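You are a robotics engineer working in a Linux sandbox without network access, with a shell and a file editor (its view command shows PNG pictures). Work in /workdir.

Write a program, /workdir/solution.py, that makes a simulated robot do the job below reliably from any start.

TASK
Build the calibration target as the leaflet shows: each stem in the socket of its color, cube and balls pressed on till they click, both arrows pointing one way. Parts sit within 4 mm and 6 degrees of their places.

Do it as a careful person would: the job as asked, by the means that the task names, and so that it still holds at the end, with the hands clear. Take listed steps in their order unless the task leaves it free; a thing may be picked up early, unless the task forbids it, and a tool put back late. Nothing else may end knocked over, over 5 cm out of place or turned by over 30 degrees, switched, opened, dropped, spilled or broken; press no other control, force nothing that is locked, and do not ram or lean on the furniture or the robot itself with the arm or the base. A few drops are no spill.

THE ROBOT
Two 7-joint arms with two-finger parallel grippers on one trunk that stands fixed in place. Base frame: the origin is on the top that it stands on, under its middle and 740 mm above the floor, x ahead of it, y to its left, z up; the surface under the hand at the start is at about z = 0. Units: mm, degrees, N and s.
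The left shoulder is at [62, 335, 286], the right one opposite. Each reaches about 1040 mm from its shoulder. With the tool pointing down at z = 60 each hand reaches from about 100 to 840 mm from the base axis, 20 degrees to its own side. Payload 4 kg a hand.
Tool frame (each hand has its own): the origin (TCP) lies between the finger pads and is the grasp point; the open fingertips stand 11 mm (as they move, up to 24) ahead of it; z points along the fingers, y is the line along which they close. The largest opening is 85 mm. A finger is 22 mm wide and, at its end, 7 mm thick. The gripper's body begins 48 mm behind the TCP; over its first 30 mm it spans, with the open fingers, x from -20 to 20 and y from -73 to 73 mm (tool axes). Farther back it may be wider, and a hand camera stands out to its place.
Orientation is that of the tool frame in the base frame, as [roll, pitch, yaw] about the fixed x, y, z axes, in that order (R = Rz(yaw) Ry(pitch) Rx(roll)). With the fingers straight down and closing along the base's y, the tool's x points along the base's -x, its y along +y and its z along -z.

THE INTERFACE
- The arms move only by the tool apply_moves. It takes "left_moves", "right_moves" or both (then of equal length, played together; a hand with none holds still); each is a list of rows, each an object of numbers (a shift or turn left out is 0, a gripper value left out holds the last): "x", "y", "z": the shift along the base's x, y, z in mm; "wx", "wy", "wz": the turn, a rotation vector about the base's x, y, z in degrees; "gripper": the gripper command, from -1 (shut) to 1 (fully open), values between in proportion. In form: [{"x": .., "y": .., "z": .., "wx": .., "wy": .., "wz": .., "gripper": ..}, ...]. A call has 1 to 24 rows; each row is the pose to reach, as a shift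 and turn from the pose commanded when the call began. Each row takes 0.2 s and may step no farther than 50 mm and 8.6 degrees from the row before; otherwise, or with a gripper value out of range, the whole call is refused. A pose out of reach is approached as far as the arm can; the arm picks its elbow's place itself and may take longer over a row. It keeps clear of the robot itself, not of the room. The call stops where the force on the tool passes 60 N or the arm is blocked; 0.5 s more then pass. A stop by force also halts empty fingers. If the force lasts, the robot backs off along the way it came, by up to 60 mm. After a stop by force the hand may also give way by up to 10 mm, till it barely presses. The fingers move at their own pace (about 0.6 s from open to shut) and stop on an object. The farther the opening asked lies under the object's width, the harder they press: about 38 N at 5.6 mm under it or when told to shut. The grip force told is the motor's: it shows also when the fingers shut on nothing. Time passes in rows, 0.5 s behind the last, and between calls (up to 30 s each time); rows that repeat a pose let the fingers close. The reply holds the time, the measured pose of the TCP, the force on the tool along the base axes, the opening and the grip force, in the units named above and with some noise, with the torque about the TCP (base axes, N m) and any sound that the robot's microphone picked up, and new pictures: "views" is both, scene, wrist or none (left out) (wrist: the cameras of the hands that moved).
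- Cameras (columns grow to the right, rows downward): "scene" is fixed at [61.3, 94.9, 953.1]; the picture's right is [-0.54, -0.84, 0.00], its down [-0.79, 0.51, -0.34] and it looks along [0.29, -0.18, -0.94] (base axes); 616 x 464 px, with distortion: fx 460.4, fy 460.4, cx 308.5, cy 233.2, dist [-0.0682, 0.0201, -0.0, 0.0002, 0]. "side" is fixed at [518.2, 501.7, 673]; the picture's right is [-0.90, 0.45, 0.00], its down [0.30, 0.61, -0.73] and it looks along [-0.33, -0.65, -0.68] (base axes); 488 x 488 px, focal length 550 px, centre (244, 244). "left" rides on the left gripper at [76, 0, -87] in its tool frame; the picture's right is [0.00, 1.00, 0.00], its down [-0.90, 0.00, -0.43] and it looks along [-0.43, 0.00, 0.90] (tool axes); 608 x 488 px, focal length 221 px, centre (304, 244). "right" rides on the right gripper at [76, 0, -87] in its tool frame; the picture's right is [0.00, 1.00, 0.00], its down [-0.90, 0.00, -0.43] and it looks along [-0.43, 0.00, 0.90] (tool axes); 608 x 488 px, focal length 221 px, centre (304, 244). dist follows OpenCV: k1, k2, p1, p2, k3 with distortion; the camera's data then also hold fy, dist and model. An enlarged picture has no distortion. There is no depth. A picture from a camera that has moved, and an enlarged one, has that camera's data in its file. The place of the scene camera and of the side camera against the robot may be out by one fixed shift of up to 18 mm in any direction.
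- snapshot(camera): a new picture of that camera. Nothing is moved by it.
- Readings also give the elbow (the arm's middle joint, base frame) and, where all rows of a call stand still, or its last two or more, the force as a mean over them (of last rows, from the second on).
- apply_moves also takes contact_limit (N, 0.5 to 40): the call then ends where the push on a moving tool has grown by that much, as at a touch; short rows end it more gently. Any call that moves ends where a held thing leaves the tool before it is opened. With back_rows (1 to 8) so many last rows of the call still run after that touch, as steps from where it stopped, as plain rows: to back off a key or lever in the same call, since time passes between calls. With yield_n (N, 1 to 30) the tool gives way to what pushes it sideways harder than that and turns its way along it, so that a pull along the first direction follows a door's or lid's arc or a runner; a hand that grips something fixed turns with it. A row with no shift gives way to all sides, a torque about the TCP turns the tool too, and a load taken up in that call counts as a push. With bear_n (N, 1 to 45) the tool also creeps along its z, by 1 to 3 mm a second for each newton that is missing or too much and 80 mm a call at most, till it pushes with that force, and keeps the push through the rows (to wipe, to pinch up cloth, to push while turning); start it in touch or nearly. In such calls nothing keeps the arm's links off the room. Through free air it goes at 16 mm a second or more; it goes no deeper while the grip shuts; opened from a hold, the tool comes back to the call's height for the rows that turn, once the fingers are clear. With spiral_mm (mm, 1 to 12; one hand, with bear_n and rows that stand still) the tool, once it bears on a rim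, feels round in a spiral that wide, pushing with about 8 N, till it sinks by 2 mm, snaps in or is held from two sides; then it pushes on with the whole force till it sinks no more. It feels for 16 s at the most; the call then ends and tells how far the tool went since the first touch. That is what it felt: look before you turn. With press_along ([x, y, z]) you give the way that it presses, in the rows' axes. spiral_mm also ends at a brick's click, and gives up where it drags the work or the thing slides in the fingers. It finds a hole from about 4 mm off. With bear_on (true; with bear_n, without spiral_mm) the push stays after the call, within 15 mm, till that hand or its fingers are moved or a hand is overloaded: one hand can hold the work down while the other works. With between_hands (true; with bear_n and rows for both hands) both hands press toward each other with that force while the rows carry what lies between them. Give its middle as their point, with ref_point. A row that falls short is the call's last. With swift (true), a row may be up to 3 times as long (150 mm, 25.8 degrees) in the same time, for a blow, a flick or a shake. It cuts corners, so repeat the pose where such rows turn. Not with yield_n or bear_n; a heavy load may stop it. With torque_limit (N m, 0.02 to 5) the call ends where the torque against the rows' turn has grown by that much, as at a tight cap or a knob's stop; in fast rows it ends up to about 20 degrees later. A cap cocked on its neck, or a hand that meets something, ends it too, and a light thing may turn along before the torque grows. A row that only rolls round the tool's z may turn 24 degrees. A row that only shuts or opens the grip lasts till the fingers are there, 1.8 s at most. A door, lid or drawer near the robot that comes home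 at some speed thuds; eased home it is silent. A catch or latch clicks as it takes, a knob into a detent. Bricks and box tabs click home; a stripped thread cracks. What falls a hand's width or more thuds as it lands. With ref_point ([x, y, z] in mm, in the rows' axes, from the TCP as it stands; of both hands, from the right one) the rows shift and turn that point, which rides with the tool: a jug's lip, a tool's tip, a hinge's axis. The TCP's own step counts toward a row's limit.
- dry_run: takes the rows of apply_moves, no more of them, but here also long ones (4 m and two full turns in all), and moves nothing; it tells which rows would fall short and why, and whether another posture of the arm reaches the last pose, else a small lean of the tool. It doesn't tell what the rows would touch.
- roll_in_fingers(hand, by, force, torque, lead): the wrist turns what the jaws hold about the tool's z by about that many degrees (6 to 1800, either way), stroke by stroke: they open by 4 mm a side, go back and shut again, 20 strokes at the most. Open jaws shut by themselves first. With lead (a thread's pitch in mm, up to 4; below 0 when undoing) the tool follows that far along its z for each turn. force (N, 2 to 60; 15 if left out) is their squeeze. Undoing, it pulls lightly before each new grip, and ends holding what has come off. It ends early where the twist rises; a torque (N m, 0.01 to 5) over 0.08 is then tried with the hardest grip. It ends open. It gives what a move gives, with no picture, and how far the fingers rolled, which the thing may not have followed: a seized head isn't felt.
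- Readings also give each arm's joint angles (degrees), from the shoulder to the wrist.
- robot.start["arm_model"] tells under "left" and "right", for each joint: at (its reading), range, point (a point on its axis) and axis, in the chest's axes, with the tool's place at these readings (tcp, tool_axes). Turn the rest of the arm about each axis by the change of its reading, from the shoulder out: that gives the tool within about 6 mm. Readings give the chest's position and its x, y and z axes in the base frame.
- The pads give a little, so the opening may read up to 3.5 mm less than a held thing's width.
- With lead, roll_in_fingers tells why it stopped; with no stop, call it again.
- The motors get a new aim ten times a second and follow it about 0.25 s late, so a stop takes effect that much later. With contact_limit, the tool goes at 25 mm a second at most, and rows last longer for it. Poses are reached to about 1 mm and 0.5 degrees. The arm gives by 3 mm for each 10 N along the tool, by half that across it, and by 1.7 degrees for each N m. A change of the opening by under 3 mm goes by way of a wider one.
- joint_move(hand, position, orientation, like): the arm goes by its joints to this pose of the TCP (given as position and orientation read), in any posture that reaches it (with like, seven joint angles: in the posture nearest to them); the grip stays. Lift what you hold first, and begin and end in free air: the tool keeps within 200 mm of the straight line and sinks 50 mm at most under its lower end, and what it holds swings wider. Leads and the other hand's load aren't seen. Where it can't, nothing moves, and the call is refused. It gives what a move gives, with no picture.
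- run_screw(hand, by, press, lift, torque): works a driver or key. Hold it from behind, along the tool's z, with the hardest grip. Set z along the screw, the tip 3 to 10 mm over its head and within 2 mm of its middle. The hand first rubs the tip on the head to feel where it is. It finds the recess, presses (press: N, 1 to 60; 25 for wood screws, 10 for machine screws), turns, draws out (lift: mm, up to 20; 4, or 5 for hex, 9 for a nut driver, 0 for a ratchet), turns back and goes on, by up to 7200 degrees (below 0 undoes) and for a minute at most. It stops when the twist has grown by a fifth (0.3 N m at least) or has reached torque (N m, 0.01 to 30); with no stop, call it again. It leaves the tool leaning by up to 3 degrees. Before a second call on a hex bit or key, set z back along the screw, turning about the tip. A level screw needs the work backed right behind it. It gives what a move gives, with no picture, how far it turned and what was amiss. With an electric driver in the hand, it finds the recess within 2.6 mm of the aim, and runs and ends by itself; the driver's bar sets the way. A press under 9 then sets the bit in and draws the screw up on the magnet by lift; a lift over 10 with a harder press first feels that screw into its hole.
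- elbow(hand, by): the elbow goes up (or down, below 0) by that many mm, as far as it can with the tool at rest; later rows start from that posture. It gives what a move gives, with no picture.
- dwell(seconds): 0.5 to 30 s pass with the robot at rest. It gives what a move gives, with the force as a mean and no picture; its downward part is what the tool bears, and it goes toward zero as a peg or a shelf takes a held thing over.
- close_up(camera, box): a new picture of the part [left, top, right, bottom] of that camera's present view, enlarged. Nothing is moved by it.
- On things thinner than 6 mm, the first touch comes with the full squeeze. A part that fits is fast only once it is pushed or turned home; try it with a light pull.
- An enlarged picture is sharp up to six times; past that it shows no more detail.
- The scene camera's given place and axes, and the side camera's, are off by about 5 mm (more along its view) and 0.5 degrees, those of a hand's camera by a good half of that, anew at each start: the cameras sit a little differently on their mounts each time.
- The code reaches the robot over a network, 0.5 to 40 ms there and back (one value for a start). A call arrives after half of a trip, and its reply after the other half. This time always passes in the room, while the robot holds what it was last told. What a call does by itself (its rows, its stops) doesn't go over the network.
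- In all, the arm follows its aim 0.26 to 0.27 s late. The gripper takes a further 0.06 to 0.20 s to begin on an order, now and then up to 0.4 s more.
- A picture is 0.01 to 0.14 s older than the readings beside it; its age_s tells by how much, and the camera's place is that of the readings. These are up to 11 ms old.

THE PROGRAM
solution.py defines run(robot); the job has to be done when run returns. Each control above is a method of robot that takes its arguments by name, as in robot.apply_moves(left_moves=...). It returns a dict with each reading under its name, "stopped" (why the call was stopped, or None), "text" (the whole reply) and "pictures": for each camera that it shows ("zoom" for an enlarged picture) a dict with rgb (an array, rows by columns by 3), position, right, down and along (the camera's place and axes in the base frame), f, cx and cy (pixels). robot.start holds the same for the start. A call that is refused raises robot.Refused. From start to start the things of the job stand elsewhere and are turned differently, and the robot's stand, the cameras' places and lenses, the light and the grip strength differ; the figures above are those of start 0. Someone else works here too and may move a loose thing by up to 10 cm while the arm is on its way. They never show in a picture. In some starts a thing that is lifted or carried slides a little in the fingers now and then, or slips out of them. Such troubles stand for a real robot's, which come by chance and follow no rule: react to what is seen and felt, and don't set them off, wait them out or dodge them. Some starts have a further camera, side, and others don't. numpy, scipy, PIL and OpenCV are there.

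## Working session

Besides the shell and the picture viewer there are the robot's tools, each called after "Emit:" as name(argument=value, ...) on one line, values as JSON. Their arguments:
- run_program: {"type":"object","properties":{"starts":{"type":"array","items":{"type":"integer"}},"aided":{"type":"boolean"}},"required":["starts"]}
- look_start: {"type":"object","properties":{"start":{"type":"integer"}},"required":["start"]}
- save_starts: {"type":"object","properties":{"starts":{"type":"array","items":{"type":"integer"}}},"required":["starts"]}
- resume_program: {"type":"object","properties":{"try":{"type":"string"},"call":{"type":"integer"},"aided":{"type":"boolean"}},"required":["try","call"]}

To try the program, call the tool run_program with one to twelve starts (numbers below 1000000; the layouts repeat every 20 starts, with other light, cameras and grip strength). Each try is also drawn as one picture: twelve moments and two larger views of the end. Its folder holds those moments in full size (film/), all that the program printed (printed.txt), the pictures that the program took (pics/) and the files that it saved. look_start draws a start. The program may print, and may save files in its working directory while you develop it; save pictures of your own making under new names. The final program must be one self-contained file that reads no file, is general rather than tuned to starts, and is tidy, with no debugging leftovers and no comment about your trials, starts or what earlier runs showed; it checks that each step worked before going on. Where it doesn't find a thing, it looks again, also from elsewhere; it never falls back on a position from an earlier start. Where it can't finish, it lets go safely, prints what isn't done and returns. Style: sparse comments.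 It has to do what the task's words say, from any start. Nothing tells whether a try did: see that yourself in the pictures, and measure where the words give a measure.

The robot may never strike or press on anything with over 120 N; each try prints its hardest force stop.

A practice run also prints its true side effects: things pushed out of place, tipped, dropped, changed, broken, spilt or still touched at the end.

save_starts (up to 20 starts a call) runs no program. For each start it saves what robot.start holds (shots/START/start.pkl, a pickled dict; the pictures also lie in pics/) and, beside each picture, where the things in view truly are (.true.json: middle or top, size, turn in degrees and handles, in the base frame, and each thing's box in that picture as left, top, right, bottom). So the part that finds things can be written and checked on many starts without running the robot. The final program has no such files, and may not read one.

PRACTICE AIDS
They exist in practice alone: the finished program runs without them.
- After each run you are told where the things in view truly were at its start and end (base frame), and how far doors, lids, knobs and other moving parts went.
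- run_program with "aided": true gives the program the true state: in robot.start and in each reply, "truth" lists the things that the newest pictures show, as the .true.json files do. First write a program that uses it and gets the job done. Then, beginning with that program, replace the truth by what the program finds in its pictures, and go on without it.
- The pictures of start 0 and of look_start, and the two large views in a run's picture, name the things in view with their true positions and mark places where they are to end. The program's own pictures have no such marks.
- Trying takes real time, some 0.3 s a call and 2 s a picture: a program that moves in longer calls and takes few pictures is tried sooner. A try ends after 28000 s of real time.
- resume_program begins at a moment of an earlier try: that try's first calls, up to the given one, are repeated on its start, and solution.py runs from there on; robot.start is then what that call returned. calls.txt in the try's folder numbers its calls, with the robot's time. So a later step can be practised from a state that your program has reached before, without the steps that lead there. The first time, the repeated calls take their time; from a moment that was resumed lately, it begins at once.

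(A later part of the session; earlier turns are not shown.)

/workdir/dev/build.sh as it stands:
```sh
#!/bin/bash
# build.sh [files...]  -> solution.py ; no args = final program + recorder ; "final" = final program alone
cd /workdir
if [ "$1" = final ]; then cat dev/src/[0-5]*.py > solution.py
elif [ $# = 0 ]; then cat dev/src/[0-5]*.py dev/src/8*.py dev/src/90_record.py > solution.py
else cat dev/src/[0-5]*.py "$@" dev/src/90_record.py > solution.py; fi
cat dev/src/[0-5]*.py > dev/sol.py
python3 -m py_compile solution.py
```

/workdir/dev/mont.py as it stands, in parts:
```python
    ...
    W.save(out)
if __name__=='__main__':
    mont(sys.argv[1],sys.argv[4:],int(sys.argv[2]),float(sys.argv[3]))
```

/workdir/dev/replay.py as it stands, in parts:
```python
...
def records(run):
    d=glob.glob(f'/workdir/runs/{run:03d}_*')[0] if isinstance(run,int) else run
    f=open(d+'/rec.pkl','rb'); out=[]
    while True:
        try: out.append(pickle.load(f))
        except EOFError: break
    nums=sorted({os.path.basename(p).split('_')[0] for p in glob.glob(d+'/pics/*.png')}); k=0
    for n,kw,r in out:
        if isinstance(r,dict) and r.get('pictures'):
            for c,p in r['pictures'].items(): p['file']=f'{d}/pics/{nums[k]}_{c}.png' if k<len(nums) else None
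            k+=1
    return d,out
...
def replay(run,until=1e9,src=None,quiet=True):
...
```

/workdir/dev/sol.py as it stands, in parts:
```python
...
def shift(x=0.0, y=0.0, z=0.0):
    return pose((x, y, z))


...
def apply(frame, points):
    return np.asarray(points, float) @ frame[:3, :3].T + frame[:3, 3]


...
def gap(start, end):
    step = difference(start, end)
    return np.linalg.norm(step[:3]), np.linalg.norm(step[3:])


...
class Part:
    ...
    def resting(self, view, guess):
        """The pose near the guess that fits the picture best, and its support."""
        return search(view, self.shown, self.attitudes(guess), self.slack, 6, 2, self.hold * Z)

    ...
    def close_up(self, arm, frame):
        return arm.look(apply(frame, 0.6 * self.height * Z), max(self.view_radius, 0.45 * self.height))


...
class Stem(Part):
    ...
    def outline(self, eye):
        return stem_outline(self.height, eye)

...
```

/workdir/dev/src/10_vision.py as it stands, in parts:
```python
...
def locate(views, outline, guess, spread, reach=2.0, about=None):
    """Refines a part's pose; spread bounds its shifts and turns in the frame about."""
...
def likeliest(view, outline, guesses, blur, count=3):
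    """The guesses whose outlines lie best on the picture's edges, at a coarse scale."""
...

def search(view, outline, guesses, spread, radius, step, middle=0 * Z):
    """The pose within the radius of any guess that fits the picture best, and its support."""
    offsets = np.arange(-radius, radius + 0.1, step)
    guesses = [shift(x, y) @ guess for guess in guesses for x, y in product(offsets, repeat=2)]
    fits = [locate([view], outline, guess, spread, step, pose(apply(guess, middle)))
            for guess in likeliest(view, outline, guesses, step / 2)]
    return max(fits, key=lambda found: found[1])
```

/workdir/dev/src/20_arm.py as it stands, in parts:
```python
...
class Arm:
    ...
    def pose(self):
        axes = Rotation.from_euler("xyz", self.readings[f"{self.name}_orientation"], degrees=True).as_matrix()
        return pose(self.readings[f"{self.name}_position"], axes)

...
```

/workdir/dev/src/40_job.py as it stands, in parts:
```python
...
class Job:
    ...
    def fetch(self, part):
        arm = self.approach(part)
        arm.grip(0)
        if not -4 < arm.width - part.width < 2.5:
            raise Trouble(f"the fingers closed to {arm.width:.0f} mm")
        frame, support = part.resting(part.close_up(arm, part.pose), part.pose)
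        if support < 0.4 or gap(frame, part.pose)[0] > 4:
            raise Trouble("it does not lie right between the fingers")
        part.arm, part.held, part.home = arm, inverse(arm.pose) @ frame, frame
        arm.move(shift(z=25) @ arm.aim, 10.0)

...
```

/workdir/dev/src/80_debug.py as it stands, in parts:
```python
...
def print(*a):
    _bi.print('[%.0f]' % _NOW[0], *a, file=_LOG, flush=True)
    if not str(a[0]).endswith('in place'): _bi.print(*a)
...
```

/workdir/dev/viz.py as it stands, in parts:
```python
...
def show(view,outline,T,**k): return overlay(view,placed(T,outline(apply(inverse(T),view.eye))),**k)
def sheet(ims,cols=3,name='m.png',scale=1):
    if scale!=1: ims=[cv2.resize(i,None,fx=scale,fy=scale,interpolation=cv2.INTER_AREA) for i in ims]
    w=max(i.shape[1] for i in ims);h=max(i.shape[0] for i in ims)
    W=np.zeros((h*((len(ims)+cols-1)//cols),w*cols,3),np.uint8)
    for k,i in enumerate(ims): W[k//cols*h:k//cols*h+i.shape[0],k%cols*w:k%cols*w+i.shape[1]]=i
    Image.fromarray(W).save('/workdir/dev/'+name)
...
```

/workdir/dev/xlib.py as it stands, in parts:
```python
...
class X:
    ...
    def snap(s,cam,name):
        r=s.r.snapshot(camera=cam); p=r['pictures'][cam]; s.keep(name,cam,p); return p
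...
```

```bash
cd /workdir; cut -c1-210 runs/012_start2/log.txt | head -32; echo ....; grep -E 'ball|press|held|fetched' runs/012_start2/log.txt | tail -32 | cut -c1-170; echo; cut -c1-200 runs/012_start3/log.txt | head -22; grep -E 'press|TOUCH' runs/012_start3/log.txt | cut -c1-150
```

```text
  [5] swing left (420.1 380.5 379.8 y-90.2 l0.2) [-12.   7.  -4.  86.   1.  88.  98.]
  [10] swing right (352.5 -319.6 379.8 y89.8 l0.1) [ 5. -3.  3. 96.  0. 87. 88.]
  [20] survey base (230.0 90.0 0.0 y60.0 l0.0) cub(137.5 -205 0 y30 l0) blu(435 200 6 y0 l0) gre(482.5 282.5 6 y0 l0) yel(407.5 160 6 y0 l0) red(462.5 242.5 6 y0 l0) bal(192.5 -150 0 y0 l0) bal(180 -80 0 y0 l0)
  [28] base (235.8 90.7 0.0 y58.9 l0.0) False sup [0.82]
  [34] calib right [-4.3  3.   2.3 -0.4 -0.1 -0.2] (230.2 87.6 0.0 y59.0 l0.0) 0.95
  [44] base (227.6 88.5 0.0 y59.1 l0.0) True sup [0.99]
  [51] calib left [ 1.1  1.7 -0.1 -0.1  0.1  0.2] (230.3 87.3 0.0 y58.9 l0.0) 0.96
  [51] plan cube left (137.5 -205.0 32.0 y-60.0 l0.0) height 267 
  [58] inspect (137.7 -207.0 -0.0 y121.4 l0.0) sup [0.99, 0.85, 0.78, 0.99, 0.75, 0.75] TRUE (array([-0.7, -1. ,  0. ]), 0)
  [58] plan cube left (137.7 -207.0 32.0 y-58.6 l0.0) height 219 
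  [61] left (137.7 -207.7 42.4 y-58.5 l0.1) F [-0.2  0.1 -0.7] w 62.9 ["stopped in row 7 (left hand): the arm was blocked (arm near the robot's body); the commanded pose is now the m"]
[61] cube: the left arm was stopped: stopped in row 7 (left hand): the arm was blocked (arm near the robot's body); the commanded pose is now the measured one
  [65] plan cube left (137.7 -207.0 32.0 y31.4 l0.0) height 219 
  [70] inspect (137.1 -207.2 0.0 y121.4 l0.0) sup [0.99, 0.84, 0.79, 0.99, 0.75, 0.75] TRUE (array([-0.1, -0.8, -0. ]), 0)
  [70] plan cube left (137.1 -207.2 32.0 y31.4 l0.0) height 97 
  [77] fetched [-0.4  0.3  0.   0.  -0.   0. ] sup [0.99, 0.75, 0.75] w 40.3 TRUE (array([ 1.3, -0. , 25. ]), 0)
  [81] base (230.3 87.6 0.0 y58.9 l0.0) True sup [0.61]
  [82] held moved [-0. -0.  0.] [-0.  0.  0.] sup [0.99, 0.99, 0.99, 0.99, 0.67] TRUE (array([0. , 0. , 0.4]), 0)
  [82] align (230.2 87.3 66.1 y-31.1 l0.2) change [ 0.1 -0.1  0.   0.   0.   0.1] sup [0.61]
  [87] left (230.0 87.7 66.2 y-30.9 l0.4) F [-0.5  0.5  0.4] w 40.3 ['heard: snap', 'TOUCH']
  [87] press True [-0.2  0.4  0.1 -0.2 -0.3  0.2]
  [92] seated True 0.99 [-0.1  0.1  0.1 -0.1 -0.   0.4]
[92] cube: in place
  [92] plan blue stem left (435.0 200.0 112.0 y-30.0 l0.0) height 177 
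  [95] inspect (427.7 197.1 6.0 y-0.0 l0.1) sup [0.84, 0.84, 0.48, 0.92, 0.51, 0.39] TRUE (array([ 0.2, -0.1, -0. ]), 0)
  [95] plan blue stem left (427.8 197.2 112.0 y-30.0 l0.0) height 177 
  [103] fetched [ 0.2 -0.2  0.  -0.   0.1 -0. ] sup [0.71, 0.45, 0.45] w 11.8 TRUE (array([-0., -1., 25.]), 0)
  [106] base (230.0 87.3 0.0 y59.0 l0.0) True sup [0.79]
  [108] held moved [ 0.   0.  -0.1] [-0.   0.1 -0. ] sup [0.65, 0.5, 0.49, 0.41, 0.46] TRUE (array([-0.2,  0.7,  0.1]), 0)
  [108] align (248.0 19.8 122.2 y-31.1 l0.2) change [ 0.3 -0.4 -0.1  0.1  0.   0. ] sup [0.68]
  [116] left (248.2 20.0 122.5 y-31.3 l0.4) F [-0.1  0.7 -0.5] w 11.8 ['TOUCH']
  [116] press True [ 0.2  0.2  0.3  0.2  0.1 -0.2]
....
  [169] fetched [ 0.1 -0.2  0.   0.   0.  -0. ] sup [0.63, 0.45, 0.37] w 11.5 TRUE (array([-0.,  1., 25.]), 0)
  [172] held moved [-0.   0.1 -0. ] [-0. -0. -0.] sup [0.66, 0.66, 0.37, 0.57, 0.56] TRUE (array([-0.2,  0.2,  0.4]), 0)
  [178] press True [-0.5  0.3  0.   0.  -0.   0.6]
  [201] fetched [ 0.   2.4  0.  -0.   0.2  0. ] sup [0.39, 0.4, 0.41] w 12.3 TRUE (array([-1. , -2.2, 24. ]), 0)
  [205] held moved [ 0.2 -0.   2.7] [ 0.   1.5 -0. ] sup [0.42, 0.81, 0.59, 0.69, 0.6] TRUE (array([2. , 0.2, 0.2]), 0)
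  [209] press False [ 0.  -0.8 13.1 -0.4  0.3 -0.2]
  [210] held moved [ 3.4 -0.1 -0.1] [-0.  -4.5  0. ] sup [0.53, 0.62, 0.59, 0.63, 0.58] TRUE (array([ 2.6,  0.6, -0.6]), 2)
  [218] press True [ 0.2 -0.   0.2  0.3 -0.3 -0.1]
  [222] plan ball on the red stem left (192.5 -150.0 27.5 y-75.0 l0.0) height 186 
  [227] plan ball on the red stem left (191.1 -155.6 27.5 y-75.0 l0.0) height 93 
  [235] fetched [-0.   0.5  0.  -0.   0.  -0. ] sup [0.89, 0.45, 0.39] w 23.7 TRUE (array([-0.1,  0.1, 25.5]), 0)
  [240] held moved [ 0.  -0.  -0.1] [-0.   0.1  0. ] sup [0.94, 0.93, 0.62, 0.94, 0.73] TRUE (array([ 0.9,  0.5, -0.3]), 0)
  [247] press True [ 0.4 -0.4 -0.   0.  -0.3  0. ]
[251] ball on the red stem: in place
  [251] plan ball on the yellow stem left (180.0 -80.0 27.5 y-75.0 l0.0) height 184 
  [256] plan ball on the yellow stem left (177.4 -86.8 27.5 y-75.0 l0.0) height 93 
  [265] fetched [ 0.5  0.2  0.  -0.  -0.  -0. ] sup [0.92, 0.39, 0.44] w 24.0 TRUE (array([ 0.1, -0.4, 25.5]), 0)
  [270] held moved [ 0.   0.  -0.1] [0.  0.1 0. ] sup [0.93, 0.55, 0.59, 0.92, 0.62] TRUE (array([0.1, 0.4, 0.4]), 0)
  [276] press True [ 0.  -0.3  0.2 -0.1  0.1  0. ]
[279] ball on the yellow stem: in place
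  [279] plan ball on the green stem left (442.5 45.0 27.5 y-75.0 l0.0) height 167 
  [283] plan ball on the green stem left (439.1 41.4 27.5 y-75.0 l0.0) height 115 
  [292] fetched [ 0.6 -0.   0.  -0.  -0.  -0. ] sup [0.88, 0.46, 0.36] w 23.9 TRUE (array([-0.7, -1.4, 25.5]), 0)
  [298] held moved [ 0.  0. -0.] [ 0.   0.1 -0. ] sup [0.93, 0.93, 0.59, 0.66, 0.75] TRUE (array([ 0.4,  0.6, -0.5]), 1)
  [303] press True [-0.4 -1.1  0.1 -0.  -0.2  0.1]
[306] ball on the green stem: in place
  [306] plan ball on the blue stem left (175.0 -260.0 27.5 y-90.0 l0.0) height 267 
  [311] plan ball on the blue stem left (174.6 -265.1 27.5 y-90.0 l0.0) height 267 
  [326] fetched [ 0.6  0.4  0.  -0.   0.  -0. ] sup [0.88, 0.34, 0.43] w 23.2 TRUE (array([-1.2, -0.3, 25.5]), 0)
  [332] held moved [ 0.  0. -0.] [-0.  0.  0.] sup [0.86, 0.7, 0.86, 0.86, 0.66] TRUE (array([1.1, 0.7, 0.3]), 0)
  [337] press True [-0.  -0.1  0.  -0.   0.2 -0.2]
[341] ball on the blue stem: in place

  [5] swing left (419.5 379.9 380.6 y-89.7 l0.1) [-12.   7.  -5.  86.   1.  87.  97.]
  [10] swing right (419.7 -380.1 379.8 y89.8 l0.2) [-10.   7.  -2.  86.   0.  87.  98.]
  [19] survey base (212.5 12.5 0.0 y12.0 l0.0) cub(197.5 -237.5 0 y37.5 l0) blu(177.5 265 6 y0 l0) gre(207.5 355 6 y0 l0) yel(167.5 215 6 y0 l0) red(195 310 6 y0 l0) bal(360 -235 0 y0 l0) bal(352.5 -3
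  [27] base (203.1 8.6 0.0 y11.7 l0.0) False sup [0.76]
  [34] calib right [-0.9 -0.5  3.4 -0.  -0.2  0.1] (201.7 9.9 0.0 y11.7 l0.0) 0.94
  [44] base (201.6 10.3 0.0 y11.5 l0.0) True sup [0.91]
  [52] calib left [ 0.1 -0.4  1.8 -0.2  0.  -0.2] (201.7 9.8 0.0 y11.9 l0.0) 0.96
  [52] plan cube left (197.5 -237.5 32.0 y-52.5 l0.0) height 97 
[55] cube: it has been moved
  [71] swing left (419.6 379.9 380.4 y-89.8 l0.1) [-9.  7. -1. 86.  0. 88. 98.]
  [80] survey base (201.7 9.8 0.0 y11.9 l0.0) cub(147.5 -295 0 y37.5 l0) blu(180 257.5 6 y0 l0) gre(202.5 355 6 y0 l0) yel(167.5 212.5 6 y0 l0) red(190 310 6 y0 l0) bal(137.5 -227.5 0 y0 l0) bal(350 -
  [88] plan cube left (151.1 -292.3 31.1 y37.5 l22.0) height 303 
  [95] inspect (147.5 -295.8 -0.0 y124.2 l0.0) sup [0.99, 0.84, 0.8, 0.99, 0.76, 0.75] TRUE (array([ 0.5, -0.2,  0. ]), 0)
  [95] plan cube left (151.2 -293.2 31.1 y34.2 l22.0) height 96 
  [104] fetched [-0.2 -0.2  0.  -0.  -0.  -0. ] sup [0.98, 0.72, 0.74] w 40.2 TRUE (array([-0.3, -0. , 25. ]), 0)
  [110] base (201.9 10.1 0.0 y11.9 l0.0) True sup [0.94]
  [112] held moved [0. 0. 0.] [ 0.  0. -0.] sup [0.99, 0.99, 0.9, 0.84, 0.64] TRUE (array([ 0.2, -0.2, -0.6]), 0)
  [112] align (202.6 4.9 65.1 y-78.2 l22.0) change [-0.4 -0.3  0.   0.   0.  -0.1] sup [0.7]
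  [117] left (202.4 5.2 65.0 y-78.3 l21.9) F [ 0.2 -0.4 -1.7] w 40.2 ['heard: snap', 'TOUCH']
  [117] press True [-0.2  0.3 -0.1 -0.1  0.  -0.1]
  [121] seated True 0.99 [-0.2 -0.2  0.2  0.2 -0.3 -0.3]
[121] cube: in place
  [117] left (202.4 5.2 65.0 y-78.3 l21.9) F [ 0.2 -0.4 -1.7] w 40.2 ['heard: snap', 'TOUCH']
  [117] press True [-0.2  0.3 -0.1 -0.1  0.  -0.1]
  [153] right (164.5 -48.2 123.4 y56.7 l0.2) F [ 0.7 -0.5  0. ] w 11.6 ['TOUCH']
  [153] press True [-0.4  0.5  1.2  0.  -0.1 -0.1]
  [182] right (141.0 43.9 105.7 y72.0 l11.4) F [-0.6 -0.2  0.8] w 12.0 ['TOUCH']
  [182] press True [-0.2  0.6  0.1 -0.2 -0.1  0. ]
  [206] right (223.0 75.5 81.9 y71.7 l0.1) F [-0.1 -0.5  0.1] w 11.7 ['TOUCH']
  [206] press True [ 0.2 -0.2 -0.  -0.  -0.  -0.1]
  [243] right (252.2 -36.8 62.9 y72.2 l0.1) F [0.5 0.5 0.9] w 12.0 ['TOUCH']
  [243] press True [-0.1 -0.3  0.3 -0.1 -0.1  0.2]
  [290] left (250.5 -36.9 99.7 y-18.5 l0.3) F [-1.1  0.3  0.3] w 24.1 ['heard: snap', 'TOUCH']
  [290] press True [-0.6  0.1  0.1 -0.  -0.2  0. ]
  [331] left (223.0 75.3 120.1 y-122.9 l0.2) F [ 0.  -0.4  0.8] w 23.4 ['heard: snap', 'TOUCH']
  [331] press True [-0.  -0.5  0.1  0.1  0.2  0.3]
  [360] left (141.3 44.7 139.4 y-123.6 l0.2) F [1.3 0.9 0.2] w 24.0 ['heard: snap', 'TOUCH']
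  [360] press True [-0.3  0.6  0.4 -0.2 -0.1 -0.1]
  [399] right (165.6 -47.2 159.4 y71.2 l0.2) F [ 0.4 -0.8  0. ] w 23.2 ['heard: snap', 'TOUCH']
  [399] press True [ 0.6  0.9 -0.1  0.2 -0.1 -0.4]
```

```bash
cd /workdir/dev; cat > t10.py <<'E'
from viz import *
from replay import *
import sys
# usage: t10.py dir t0 t1 [by]  -> best fit per view
m=replay('/workdir/runs/'+sys.argv[1],float(sys.argv[3])+1)
best={}
for f in m.FITS:
    if float(sys.argv[2])<=f.t<=float(sys.argv[3]):
        k=(id(f.view),f.by,getattr(f.outline,'__name__',''))
        if k not in best or f.sup>best[k].sup: best[k]=f
ims=[]
for f in best.values():
    if len(sys.argv)>4 and sys.argv[4] not in f.by+f.outline.__name__: continue
    im=show(f.view,f.outline,f.pose); cv2.putText(im,'%.0f %s %.2f'%(f.t,f.by,f.sup),(5,22),0,.7,(0,255,255),2); ims.append(im)
    print(f.t,f.by,f.sup,f.pose[:3,3])
sheet(ims[:12],4 if len(ims)>6 else 3,scale=.66 if len(ims)>6 else .8)
E
time python3 t10.py 012_start2 185 211
```

```text
191.4 search 0.8088235294117647 [455.8 238.4   6. ]
191.4 search 0.875 [455.8 238.9   6. ]
199.3 search 0.40601503759398494 [455.8 241.3   6. ]
204.0 check_base 0.673469387755102 [230.6  87.3   0. ]
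204.9 measure_held 0.807909604519774 [298.9  92.   54.5]
204.9 align 0.3183673469387755 [231.   87.8   0. ]
209.7 measure_held 0.6277777777777778 [300.4  93.   44.7]
209.7 align 0.2839506172839506 [230.3  87.3   0. ]
real	0m12.997s
user	0m12.351s
sys	0m0.871s
```

View /workdir/dev/m.png

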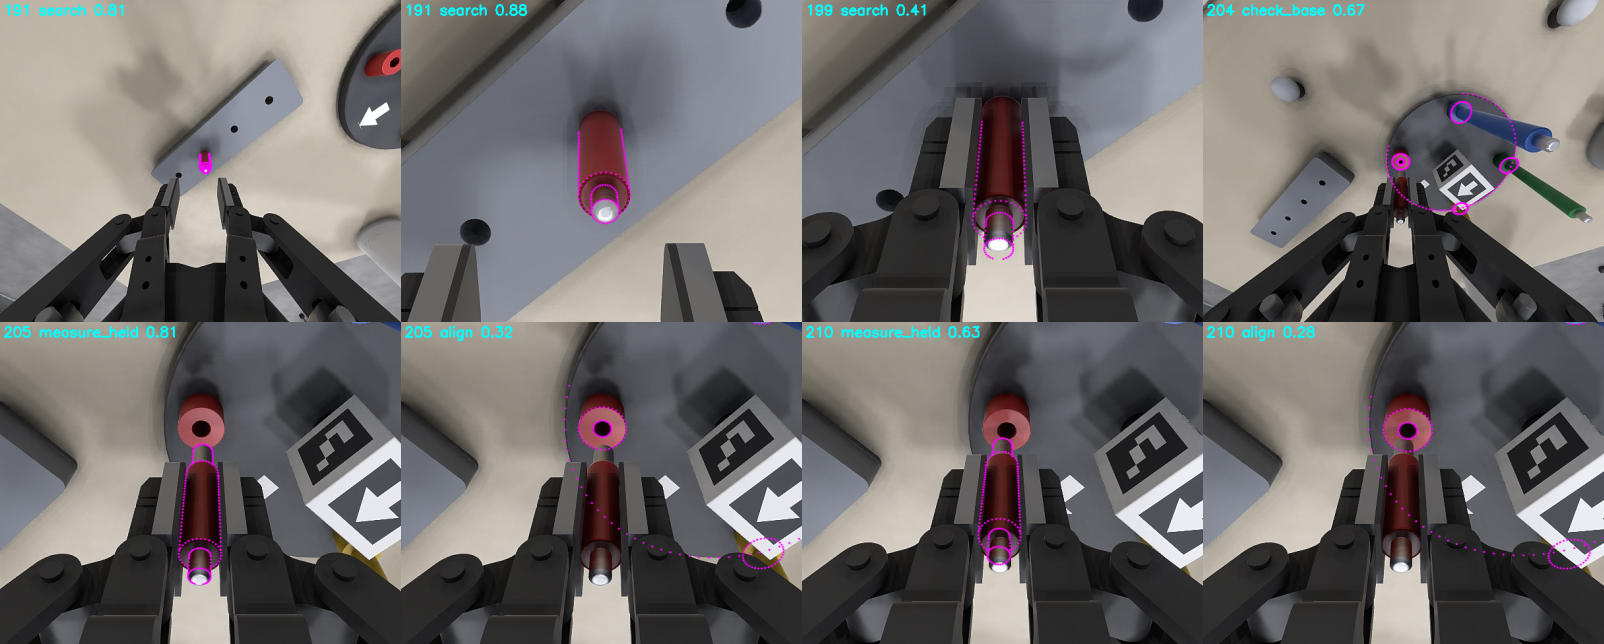

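```bash
cd /workdir/dev; cat > ed.py <<'E'
def sub(f,a,b):
    f='/workdir/dev/src/'+f; s=open(f).read(); assert s.count(a)==1,(f,a,s.count(a)); open(f,'w').write(s.replace(a,b))
def between(f,a,b,new):
    f='/workdir/dev/src/'+f; s=open(f).read(); i=s.index(a); j=s.index(b,i) if b else len(s); open(f,'w').write(s[:i]+new+s[j:])
E
python3 - <<'E'
from ed import *
sub('40_job.py','''        frame, support = part.resting(part.close_up(arm, part.pose), part.pose)
        if support < 0.4 or gap(frame, part.pose)[0] > 4:''','''        frame, support = locate([part.close_up(arm, part.pose)], part.shown, part.pose, np.minimum(part.slack, 0.6),
                                1.5, pose(apply(part.pose, part.hold * Z)))
        if support < 0.3:''')
between('10_vision.py','def search(',None,'''def search(view, outline, guesses, spread, radius, step, middle=0 * Z):
    """The pose within the radius of any guess that fits the picture best, and its support."""
    offsets = np.arange(-radius, radius + 0.1, step)
    around = [shift(x, y) @ guess for guess in guesses for x, y in product(offsets, repeat=2)]
    fits = [locate([view], outline, guess, spread, step, pose(apply(guess, middle)))
            for guess in guesses[:1] + likeliest(view, outline, around, step / 2)]
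    return max(fits, key=lambda found: found[1])


''')
E
./build.sh; cat > sumry.sh <<'E'
#!/bin/bash
# sumry.sh RUN : the unusual lines of each log
for d in /workdir/runs/$1*; do echo "== $d"; grep -vE '^  \[[0-9]+\] (swing|survey|base|calib|plan|inspect|fetched|held|align|seated True|press True)|in place$|(snap., |\[).TOUCH.\]$' $d/log.txt | cut -c1-190; grep -E 'held moved' $d/log.txt | python3 -c "
import sys,re
for l in sys.stdin:
    v=[abs(float(x)) for x in re.findall(r'-?\d+\.\d*',l.split('sup')[0])]
    t=[abs(float(x)) for x in re.findall(r'-?\d+\.\d*',l.split('TRUE')[1])]
    if max(v)>0.9 or max(t+[0])>1.4: print(l.strip()[:170])"; done
E
chmod +x sumry.sh; ./sumry.sh 012
```

```text
== /workdir/runs/012_start2
  [61] left (137.7 -207.7 42.4 y-58.5 l0.1) F [-0.2  0.1 -0.7] w 62.9 ["stopped in row 7 (left hand): the arm was blocked (arm near the robot's body); the commanded pose is now the m"]
[61] cube: the left arm was stopped: stopped in row 7 (left hand): the arm was blocked (arm near the robot's body); the commanded pose is now the measured one
  [209] press False [ 0.  -0.8 13.1 -0.4  0.3 -0.2]
[345] The target is built.
[345] real seconds 266
[205] held moved [ 0.2 -0.   2.7] [ 0.   1.5 -0. ] sup [0.42, 0.81, 0.59, 0.69, 0.6] TRUE (array([2. , 0.2, 0.2]), 0)
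[210] held moved [ 3.4 -0.1 -0.1] [-0.  -4.5  0. ] sup [0.53, 0.62, 0.59, 0.63, 0.58] TRUE (array([ 2.6,  0.6, -0.6]), 2)
== /workdir/runs/012_start3
[55] cube: it has been moved
[407] The target is built.
[407] real seconds 305
[145] held moved [ 0.1 -0.   0.5] [-0.1  0.1  0. ] sup [0.6, 0.59, 0.61, 0.59, 0.66] TRUE (array([0.2, 0.3, 1.8]), 0)
[176] held moved [-0.4 -0.1  2.5] [-0.2  0.2 -0. ] sup [0.47, 0.65, 0.63, 0.72, 0.59] TRUE (array([0. , 0.3, 2.7]), 1)
```

Emit:
run_program(starts=[4,5,6,7,8,9,10,11], aided=true)

```text
start 4: the program ran to its end; ended at 96 s after 99 calls; force stops 0; side effects: none; picture: runs/013_start4/film.png
truly, at the start (base frame, mm): target base middle [223.0, -65.0, 23.0], turned -82.0 degrees; green stem middle [181.0, 240.0, 58.0], turned -60.0 degrees; red stem middle [206.0, 197.0, 38.0], turned -60.0 degrees; blue stem middle [231.0, 154.0, 68.0], turned -60.0 degrees; yellow stem middle [256.0, 110.0, 48.0], turned -60.0 degrees; marker ball middle [14.0, -127.0, 16.0], turned -32.0 degrees; marker ball middle [82.0, 7.0, 16.0], turned 57.0 degrees; marker ball middle [328.0, -281.0, 16.0], turned -91.0 degrees; marker ball middle [273.0, -202.0, 16.0], turned 44.0 degrees; code cube middle [194.0, -276.0, 20.0], turned 100.0 degrees; leaflet middle [450.0, -6.0, 133.0], turned -89.0 degrees; pen pot middle [455.0, 350.0, 49.0], turned -90.0 degrees; stem holder middle [219.0, 175.0, 11.0], turned -60.0 degrees; notebook middle [455.0, -470.0, 7.0], turned -96.0 degrees
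truly, at the end (base frame, mm): target base middle [223.0, -65.0, 23.0], turned -82.0 degrees; green stem middle [181.0, 240.0, 58.0], turned -60.0 degrees; red stem middle [206.0, 197.0, 38.0], turned -60.0 degrees; blue stem middle [231.0, 154.0, 68.0], turned -60.0 degrees; yellow stem middle [256.0, 110.0, 48.0], turned -60.0 degrees; marker ball middle [14.0, -127.0, 16.0], turned -32.0 degrees; marker ball middle [82.0, 7.0, 16.0], turned 57.0 degrees; marker ball middle [328.0, -281.0, 16.0], turned -91.0 degrees; marker ball middle [273.0, -202.0, 16.0], turned 44.0 degrees; code cube middle [193.0, -276.0, 20.0], turned 99.0 degrees; pen pot middle [455.0, 350.0, 49.0], turned -90.0 degrees; notebook middle [455.0, -470.0, 7.0], turned -96.0 degrees
cube: its seat is out of reach
cube: its seat is out of reach
cube: its seat is out of reach
cube: its seat is out of reach
cube: its seat is out of reach
cube: its seat is out of reach
cube: its seat is out of reach
cube: its seat is out of reach
Not done: cube, blue stem, green stem, yellow stem, red stem, ball on the red stem, ball on the yellow stem, ball on the green stem, ball on the blue stem
real seconds 88

start 5: the program ran to its end; ended at 377 s after 350 calls; force stops 0; side effects: none; picture: runs/013_start5/film.png
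truly, at the start (base frame, mm): target base middle [330.0, -57.0, 23.0], turned 72.0 degrees; green stem middle [212.0, 267.0, 58.0], turned -51.0 degrees; red stem middle [243.0, 228.0, 38.0], turned -51.0 degrees; blue stem middle [274.0, 189.0, 68.0], turned -51.0 degrees; yellow stem middle [305.0, 150.0, 48.0], turned -51.0 degrees; marker ball middle [313.0, -247.0, 16.0], turned -135.0 degrees; marker ball middle [440.0, -292.0, 16.0], turned -52.0 degrees; marker ball middle [362.0, -242.0, 16.0], turned -7.0 degrees; marker ball middle [398.0, -425.0, 16.0], turned 79.0 degrees; code cube middle [306.0, -445.0, 20.0], turned 74.0 degrees; notebook middle [605.0, -470.0, 7.0], turned -96.0 degrees; leaflet middle [616.0, -81.0, 133.0], turned -93.0 degrees; stem holder middle [258.0, 209.0, 11.0], turned -51.0 degrees; pen pot middle [605.0, 350.0, 49.0], turned -90.0 degrees; parts bin middle [605.0, -770.0, 63.0], turned -88.0 degrees
truly, at the end (base frame, mm): target base middle [330.0, -57.0, 23.0], turned 72.0 degrees; green stem middle [295.0, 3.0, 68.0], turned -52.0 degrees; red stem middle [351.0, -123.0, 48.0], turned -50.0 degrees; blue stem middle [269.0, -90.0, 78.0], turned -57.0 degrees; yellow stem middle [381.0, -11.0, 58.0], turned -55.0 degrees; marker ball middle [351.0, -123.0, 88.0], turned -135.0 degrees; marker ball middle [295.0, 3.0, 128.0], turned -40.0 degrees; marker ball middle [381.0, -11.0, 108.0], turned -20.0 degrees; marker ball middle [269.0, -90.0, 148.0], turned 72.0 degrees; code cube middle [330.0, -57.0, 54.0], turned 72.0 degrees; pen pot middle [605.0, 350.0, 49.0], turned -90.0 degrees; notebook middle [605.0, -470.0, 7.0], turned -96.0 degrees; stem holder middle [258.0, 208.0, 11.0], turned -51.0 degrees
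ball on the red stem: it has been moved
The target is built.
real seconds 266

start 6: the program ran to its end; ended at 333 s after 295 calls; force stops 0; side effects: none; picture: runs/013_start6/film.png
truly, at the start (base frame, mm): target base middle [281.0, -50.0, 23.0], turned 91.0 degrees; green stem middle [238.0, 260.0, 58.0], turned -112.0 degrees; red stem middle [219.0, 213.0, 38.0], turned -112.0 degrees; blue stem middle [200.0, 167.0, 68.0], turned -112.0 degrees; yellow stem middle [181.0, 121.0, 48.0], turned -112.0 degrees; marker ball middle [139.0, -58.0, 16.0], turned 69.0 degrees; marker ball middle [68.0, -180.0, 16.0], turned -163.0 degrees; marker ball middle [319.0, -294.0, 16.0], turned 82.0 degrees; marker ball middle [486.0, -284.0, 16.0], turned 127.0 degrees; code cube middle [390.0, -222.0, 20.0], turned -164.0 degrees; leaflet middle [560.0, 66.0, 133.0], turned -92.0 degrees; notebook middle [555.0, -420.0, 7.0], turned -96.0 degrees; stem holder middle [209.0, 190.0, 11.0], turned -112.0 degrees; pen pot middle [555.0, 400.0, 49.0], turned -90.0 degrees; parts bin middle [555.0, -720.0, 63.0], turned -88.0 degrees
truly, at the end (base frame, mm): target base middle [281.0, -50.0, 23.0], turned 91.0 degrees; green stem middle [229.0, -4.0, 68.0], turned -111.0 degrees; red stem middle [322.0, -105.0, 48.0], turned -106.0 degrees; blue stem middle [234.0, -100.0, 78.0], turned -114.0 degrees; yellow stem middle [315.0, 11.0, 58.0], turned -112.0 degrees; marker ball middle [234.0, -100.0, 148.0], turned 66.0 degrees; marker ball middle [229.0, -4.0, 128.0], turned -164.0 degrees; marker ball middle [322.0, -105.0, 88.0], turned 86.0 degrees; marker ball middle [315.0, 11.0, 108.0], turned 125.0 degrees; code cube middle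 [281.0, -50.0, 54.0], turned 91.0 degrees; pen pot middle [555.0, 400.0, 49.0], turned -90.0 degrees; notebook middle [555.0, -420.0, 7.0], turned -96.0 degrees
The target is built.
real seconds 232

start 7: the program ran to its end; ended at 504 s after 457 calls; force stops 0; side effects: none; picture: runs/013_start7/film.png
truly, at the start (base frame, mm): target base middle [358.0, 10.0, 23.0], turned -167.0 degrees; green stem middle [263.0, 334.0, 58.0], turned -100.0 degrees; red stem middle [255.0, 285.0, 38.0], turned -100.0 degrees; blue stem middle [247.0, 236.0, 68.0], turned -100.0 degrees; yellow stem middle [238.0, 186.0, 48.0], turned -100.0 degrees; marker ball middle [266.0, -133.0, 16.0], turned -12.0 degrees; marker ball middle [216.0, -248.0, 16.0], turned 106.0 degrees; marker ball middle [385.0, -135.0, 16.0], turned 123.0 degrees; marker ball middle [326.0, -251.0, 16.0], turned -100.0 degrees; code cube middle [448.0, -229.0, 20.0], turned -58.0 degrees; leaflet middle [612.0, -13.0, 133.0], turned -88.0 degrees; notebook middle [605.0, -420.0, 7.0], turned -96.0 degrees; stem holder middle [251.0, 260.0, 11.0], turned -100.0 degrees; pen pot middle [605.0, 400.0, 49.0], turned -90.0 degrees
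truly, at the end (base frame, mm): target base middle [358.0, 10.0, 23.0], turned -167.0 degrees; green stem middle [325.0, -51.0, 68.0], turned -97.0 degrees; red stem middle [403.0, 62.0, 48.0], turned -100.0 degrees; blue stem middle [418.0, -25.0, 78.0], turned -87.0 degrees; yellow stem middle [292.0, 29.0, 58.0], turned -101.0 degrees; marker ball middle [292.0, 29.0, 108.0], turned -16.0 degrees; marker ball middle [403.0, 62.0, 88.0], turned 88.0 degrees; marker ball middle [455.0, -29.0, 11.0], turned -18.0 degrees; marker ball middle [325.0, -51.0, 128.0], turned -100.0 degrees; code cube middle [358.0, 10.0, 54.0], turned -167.0 degrees; pen pot middle [605.0, 400.0, 49.0], turned -90.0 degrees; notebook middle [605.0, -420.0, 7.0], turned -96.0 degrees; stem holder middle [251.0, 260.0, 11.0], turned -100.0 degrees
ball on the blue stem: the left arm was stopped: stopped in row 4 (left hand): the force on the tool changed by as much as was asked; the commanded pose now lies on the row's line, as far along as the tool got
ball on the blue stem: not found where it was expected
ball on the blue stem: not found where it was expected
ball on the blue stem: not found where it was expected
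ball on the blue stem: not found where it was expected
ball on the blue stem: not found where it was expected
ball on the blue stem: not found where it was expected
ball on the blue stem: not found where it was expected
Not done: ball on the blue stem
real seconds 344

start 8: the program ran to its end; ended at 326 s after 619 calls; force stops 0; side effects: target marker2 is still touched; picture: runs/013_start8/film.png
truly, at the start (base frame, mm): target base middle [181.0, 57.0, 23.0], turned 162.0 degrees; green stem middle [268.0, 395.0, 58.0], turned -104.0 degrees; red stem middle [256.0, 346.0, 38.0], turned -104.0 degrees; blue stem middle [243.0, 298.0, 68.0], turned -104.0 degrees; yellow stem middle [231.0, 249.0, 48.0], turned -104.0 degrees; marker ball middle [424.0, -203.0, 16.0], turned -155.0 degrees; marker ball middle [221.0, -130.0, 16.0], turned -173.0 degrees; marker ball middle [172.0, -248.0, 16.0], turned 9.0 degrees; marker ball middle [323.0, -153.0, 16.0], turned -119.0 degrees; code cube middle [46.0, -187.0, 20.0], turned 58.0 degrees; leaflet middle [473.0, 62.0, 133.0], turned -89.0 degrees; pen pot middle [505.0, 450.0, 49.0], turned -90.0 degrees; stem holder middle [249.0, 322.0, 11.0], turned -104.0 degrees; notebook middle [505.0, -370.0, 7.0], turned -96.0 degrees
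truly, at the end (base frame, mm): target base middle [181.0, 57.0, 23.0], turned 162.0 degrees; green stem middle [121.0, 21.0, 68.0], turned -105.0 degrees; red stem middle [246.0, 79.0, 48.0], turned -135.0 degrees; blue stem middle [214.0, -3.0, 78.0], turned -106.0 degrees; yellow stem middle [134.0, 108.0, 58.0], turned -107.0 degrees; marker ball middle [424.0, -203.0, 16.0], turned -155.0 degrees; marker ball middle [246.0, 79.0, 88.0], turned -174.0 degrees; marker ball middle [420.0, 379.0, 368.0], turned 10.0 degrees; marker ball middle [134.0, 108.0, 108.0], turned -122.0 degrees; code cube middle [181.0, 57.0, 54.0], turned 162.0 degrees; pen pot middle [505.0, 450.0, 49.0], turned -90.0 degrees; notebook middle [505.0, -370.0, 7.0], turned -96.0 degrees; stem holder middle [250.0, 322.0, 11.0], turned -104.0 degrees; leaflet middle [473.0, 62.0, 133.0], turned -89.0 degrees
ball on the green stem: its seat is out of reach
ball on the green stem: its seat is out of reach
ball on the green stem: its seat is out of reach
ball on the green stem: its seat is out of reach
ball on the green stem: its seat is out of reach
ball on the green stem: its seat is out of reach
ball on the green stem: its seat is out of reach
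ball on the green stem: its seat is out of reach
Not done: ball on the green stem, ball on the blue stem
real seconds 307

start 9: the program ran to its end; ended at 317 s after 293 calls; force stops 0; side effects: none; picture: runs/013_start9/film.png
truly, at the start (base frame, mm): target base middle [328.0, -32.0, 23.0], turned -113.0 degrees; green stem middle [359.0, 339.0, 58.0], turned -90.0 degrees; red stem middle [359.0, 289.0, 38.0], turned -90.0 degrees; blue stem middle [359.0, 239.0, 68.0], turned -90.0 degrees; yellow stem middle [359.0, 189.0, 48.0], turned -90.0 degrees; marker ball middle [144.0, -230.0, 16.0], turned -162.0 degrees; marker ball middle [392.0, -209.0, 16.0], turned -95.0 degrees; marker ball middle [298.0, -272.0, 16.0], turned 108.0 degrees; marker ball middle [108.0, -145.0, 16.0], turned -74.0 degrees; code cube middle [278.0, -206.0, 20.0], turned -1.0 degrees; leaflet middle [567.0, 14.0, 133.0], turned -92.0 degrees; pen pot middle [555.0, 400.0, 49.0], turned -90.0 degrees; stem holder middle [359.0, 264.0, 11.0], turned -90.0 degrees; notebook middle [555.0, -420.0, 7.0], turned -96.0 degrees
truly, at the end (base frame, mm): target base middle [328.0, -32.0, 23.0], turned -113.0 degrees; green stem middle [358.0, -95.0, 68.0], turned -83.0 degrees; red stem middle [313.0, 35.0, 48.0], turned -84.0 degrees; blue stem middle [392.0, -5.0, 78.0], turned -85.0 degrees; yellow stem middle [273.0, -74.0, 58.0], turned -86.0 degrees; marker ball middle [273.0, -74.0, 108.0], turned -171.0 degrees; marker ball middle [358.0, -95.0, 128.0], turned -86.0 degrees; marker ball middle [392.0, -5.0, 148.0], turned 84.0 degrees; marker ball middle [313.0, 35.0, 88.0], turned -66.0 degrees; code cube middle [328.0, -32.0, 54.0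], turned -113.0 degrees; pen pot middle [555.0, 400.0, 49.0], turned -90.0 degrees; stem holder middle [359.0, 264.0, 11.0], turned -90.0 degrees; notebook middle [555.0, -420.0, 7.0], turned -96.0 degrees
The target is built.
real seconds 233

start 10: the program ran to its end; ended at 353 s after 321 calls; force stops 0; side effects: none; picture: runs/013_start10/film.png
truly, at the start (base frame, mm): target base middle [209.0, -95.0, 23.0], turned 69.0 degrees; green stem middle [400.0, 239.0, 58.0], turned -68.0 degrees; red stem middle [419.0, 193.0, 38.0], turned -68.0 degrees; blue stem middle [437.0, 146.0, 68.0], turned -68.0 degrees; yellow stem middle [456.0, 100.0, 48.0], turned -68.0 degrees; marker ball middle [366.0, -91.0, 16.0], turned -76.0 degrees; marker ball middle [295.0, -293.0, 16.0], turned -180.0 degrees; marker ball middle [410.0, -205.0, 16.0], turned 155.0 degrees; marker ball middle [462.0, -445.0, 16.0], turned -3.0 degrees; code cube middle [361.0, -335.0, 20.0], turned -54.0 degrees; stem holder middle [428.0, 169.0, 11.0], turned -68.0 degrees; leaflet middle [622.0, -97.0, 133.0], turned -91.0 degrees; notebook middle [605.0, -520.0, 7.0], turned -96.0 degrees; pen pot middle [605.0, 300.0, 49.0], turned -90.0 degrees
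truly, at the end (base frame, mm): target base middle [208.0, -95.0, 23.0], turned 69.0 degrees; green stem middle [176.0, -33.0, 68.0], turned -75.0 degrees; red stem middle [226.0, -161.0, 48.0], turned -72.0 degrees; blue stem middle [146.0, -125.0, 78.0], turned -74.0 degrees; yellow stem middle [262.0, -51.0, 58.0], turned -73.0 degrees; marker ball middle [226.0, -161.0, 88.0], turned -81.0 degrees; marker ball middle [176.0, -33.0, 128.0], turned 172.0 degrees; marker ball middle [262.0, -51.0, 108.0], turned 147.0 degrees; marker ball middle [146.0, -125.0, 148.0], turned 68.0 degrees; code cube middle [208.0, -95.0, 54.0], turned 69.0 degrees; pen pot middle [605.0, 300.0, 49.0], turned -90.0 degrees; stem holder middle [427.0, 170.0, 11.0], turned -68.0 degrees; notebook middle [605.0, -520.0, 7.0], turned -96.0 degrees
The target is built.
real seconds 239

start 11: the program ran to its end; ended at 339 s after 308 calls; force stops 0; side effects: none; picture: runs/013_start11/film.png
truly, at the start (base frame, mm): target base middle [348.0, 57.0, 23.0], turned -89.0 degrees; green stem middle [316.0, 395.0, 58.0], turned -96.0 degrees; red stem middle [311.0, 346.0, 38.0], turned -96.0 degrees; blue stem middle [305.0, 296.0, 68.0], turned -96.0 degrees; yellow stem middle [300.0, 246.0, 48.0], turned -96.0 degrees; marker ball middle [295.0, -98.0, 16.0], turned -151.0 degrees; marker ball middle [184.0, -186.0, 16.0], turned 110.0 degrees; marker ball middle [408.0, -106.0, 16.0], turned -9.0 degrees; marker ball middle [256.0, -327.0, 16.0], turned -47.0 degrees; code cube middle [84.0, -118.0, 20.0], turned -36.0 degrees; leaflet middle [552.0, 88.0, 133.0], turned -91.0 degrees; pen pot middle [555.0, 450.0, 49.0], turned -90.0 degrees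; stem holder middle [308.0, 321.0, 11.0], turned -96.0 degrees; notebook middle [555.0, -370.0, 7.0], turned -96.0 degrees
truly, at the end (base frame, mm): target base middle [348.0, 57.0, 23.0], turned -89.0 degrees; green stem middle [401.0, 12.0, 68.0], turned -100.0 degrees; red stem middle [308.0, 113.0, 48.0], turned -99.0 degrees; blue stem middle [396.0, 108.0, 78.0], turned -96.0 degrees; yellow stem middle [315.0, -3.0, 58.0], turned -99.0 degrees; marker ball middle [308.0, 113.0, 88.0], turned -152.0 degrees; marker ball middle [315.0, -3.0, 108.0], turned 109.0 degrees; marker ball middle [401.0, 12.0, 128.0], turned 65.0 degrees; marker ball middle [396.0, 108.0, 148.0], turned -48.0 degrees; code cube middle [348.0, 57.0, 54.0], turned -89.0 degrees; pen pot middle [555.0, 450.0, 49.0], turned -90.0 degrees; stem holder middle [308.0, 321.0, 11.0], turned -96.0 degrees; notebook middle [555.0, -370.0, 7.0], turned -96.0 degrees; leaflet middle [552.0, 88.0, 133.0], turned -91.0 degrees
The target is built.
real seconds 228
```

```bash
cd /workdir/dev; ./sumry.sh 013 | uniq -f1 | cut -c1-175 | head -120
```

```text
== /workdir/runs/013_start10
  [332] press False [ 0.4  1.3  7.9 -0.1  0.2 -0.1]
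  [337] press False [ 1.   0.1  7.6  0.2  0.1 -0.1]
[353] The target is built.
[353] real seconds 239
== /workdir/runs/013_start11
[340] The target is built.
[340] real seconds 228
== /workdir/runs/013_start4
[63] cube: its seat is out of reach
[96] Not done: cube, blue stem, green stem, yellow stem, red stem, ball on the red stem, ball on the yellow stem, ball on the green stem, ball on the blue stem
[96] real seconds 88
== /workdir/runs/013_start5
  [214] press False [-0.6  0.1 14.2 -0.2 -0.3  0.2]
[229] ball on the red stem: it has been moved
[377] The target is built.
[377] real seconds 266
[88] held moved [-0.  -0.   4.2] [-0.   1.3  0. ] sup [0.24, 0.99, 0.99, 0.99, 0.99] TRUE (array([0.1, 0.4, 3.1]), 0)
[153] held moved [-0.1  0.   3. ] [-0.  -0.1 -0. ] sup [0.59, 0.8, 0.55, 0.66, 0.62] TRUE (array([-0.6,  0.2,  3.4]), 0)
[181] held moved [ 0.  -0.   1.5] [0.1 0.1 0. ] sup [0.51, 0.69, 0.6, 0.67, 0.45] TRUE (array([ 0.2, -0. ,  1.6]), 0)
== /workdir/runs/013_start6
  [116] press False [ 0.3  1.2 16.1  0.2 -0.3  0.4]
[333] The target is built.
[333] real seconds 232
[144] held moved [ 0.1 -0.   1. ] [ 0.1  0.1 -0. ] sup [0.75, 0.72, 0.6, 0.45, 0.41] TRUE (array([0.7, 0.4, 1.7]), 0)
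== /workdir/runs/013_start7
  [204] press False [-0.3  0.2 14.8 -0.2 -0.   0.2]
[326] ball on the blue stem: the left arm was stopped: stopped in row 4 (left hand): the force on the tool changed by as much as was asked; the commanded pose now lies on the 
  [330] left (419.0 11.0 308.6 y-91.9 l1.1) F [2.8 1.8 1.2] w 0.1 ['heard: thud, thud', 'stopped in row 3 (left hand): the held thing left the tool; the commanded pose is now 
[353] ball on the blue stem: not found where it was expected
[504] Not done: ball on the blue stem
[504] real seconds 344
[324] held moved [-0.   0.  12.3] [ 0.  -1.5  0. ] sup [0.25, 0.43, 0.4, 0.31, 0.4] TRUE (array([-5.1,  0. , 22.9]), 0)
== /workdir/runs/013_start8
[296] ball on the green stem: its seat is out of reach
  [300] left (171.0 -248.1 137.3 y-90.2 l0.3) F [ 0.1  0.  -0.2] w 23.5 ['left hand out of reach, approached as far as the arm can: row 6 (row 6: the arm would meet the other 
[300] ball on the green stem: its seat is out of reach
  [302] left (171.2 -248.0 137.2 y-90.2 l0.3) F [ 0.8  1.1 -0.6] w 23.5 ['left hand out of reach, approached as far as the arm can: row 1 (row 1: the arm would meet the other 
[302] ball on the green stem: its seat is out of reach
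  [305] left (171.1 -248.1 138.2 y-90.2 l0.3) F [-0.2 -0.4  0.3] w 23.5 ['left hand out of reach, approached as far as the arm can: row 1 (row 1: the arm would meet the other 
[305] ball on the green stem: its seat is out of reach
  [308] left (171.1 -248.1 138.1 y-90.2 l0.3) F [ 0.  -0.3  0.4] w 23.5 ['left hand out of reach, approached as far as the arm can: row 1 (row 1: the arm would meet the other 
[308] ball on the green stem: its seat is out of reach
  [311] left (171.1 -248.1 138.1 y-90.2 l0.3) F [-0.4 -0.3 -0.1] w 23.5 ['left hand out of reach, approached as far as the arm can: row 1 (row 1: the arm would meet the other 
[311] ball on the green stem: its seat is out of reach
  [314] left (171.1 -248.1 138.1 y-90.2 l0.3) F [-0.8  0.7 -0.1] w 23.5 ['left hand out of reach, approached as far as the arm can: row 1 (row 1: the arm would meet the other 
[314] ball on the green stem: its seat is out of reach
  [316] left (171.1 -248.1 138.1 y-90.2 l0.3) F [ 0.9  0.8 -0.4] w 23.5 ['left hand out of reach, approached as far as the arm can: row 1 (row 1: the arm would meet the other 
[316] ball on the green stem: its seat is out of reach
  [319] left (171.1 -248.1 138.1 y-90.2 l0.3) F [ 0.  -0.3 -0.8] w 23.5 ['left hand out of reach, approached as far as the arm can: row 1 (row 1: the arm would meet the other 
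  [320] left (171.1 -248.1 138.1 y-90.2 l0.3) F [ 0.1 -0.2  0.2] w 23.5 ['left hand out of reach, approached as far as the arm can: row 1 (row 1: the arm would meet the other 
[326] Not done: ball on the green stem, ball on the blue stem
[326] real seconds 307
== /workdir/runs/013_start9
  [221] press False [ 0.7 -0.2  7.6  0.1 -0.1 -0.2]
[318] The target is built.
[318] real seconds 233
```

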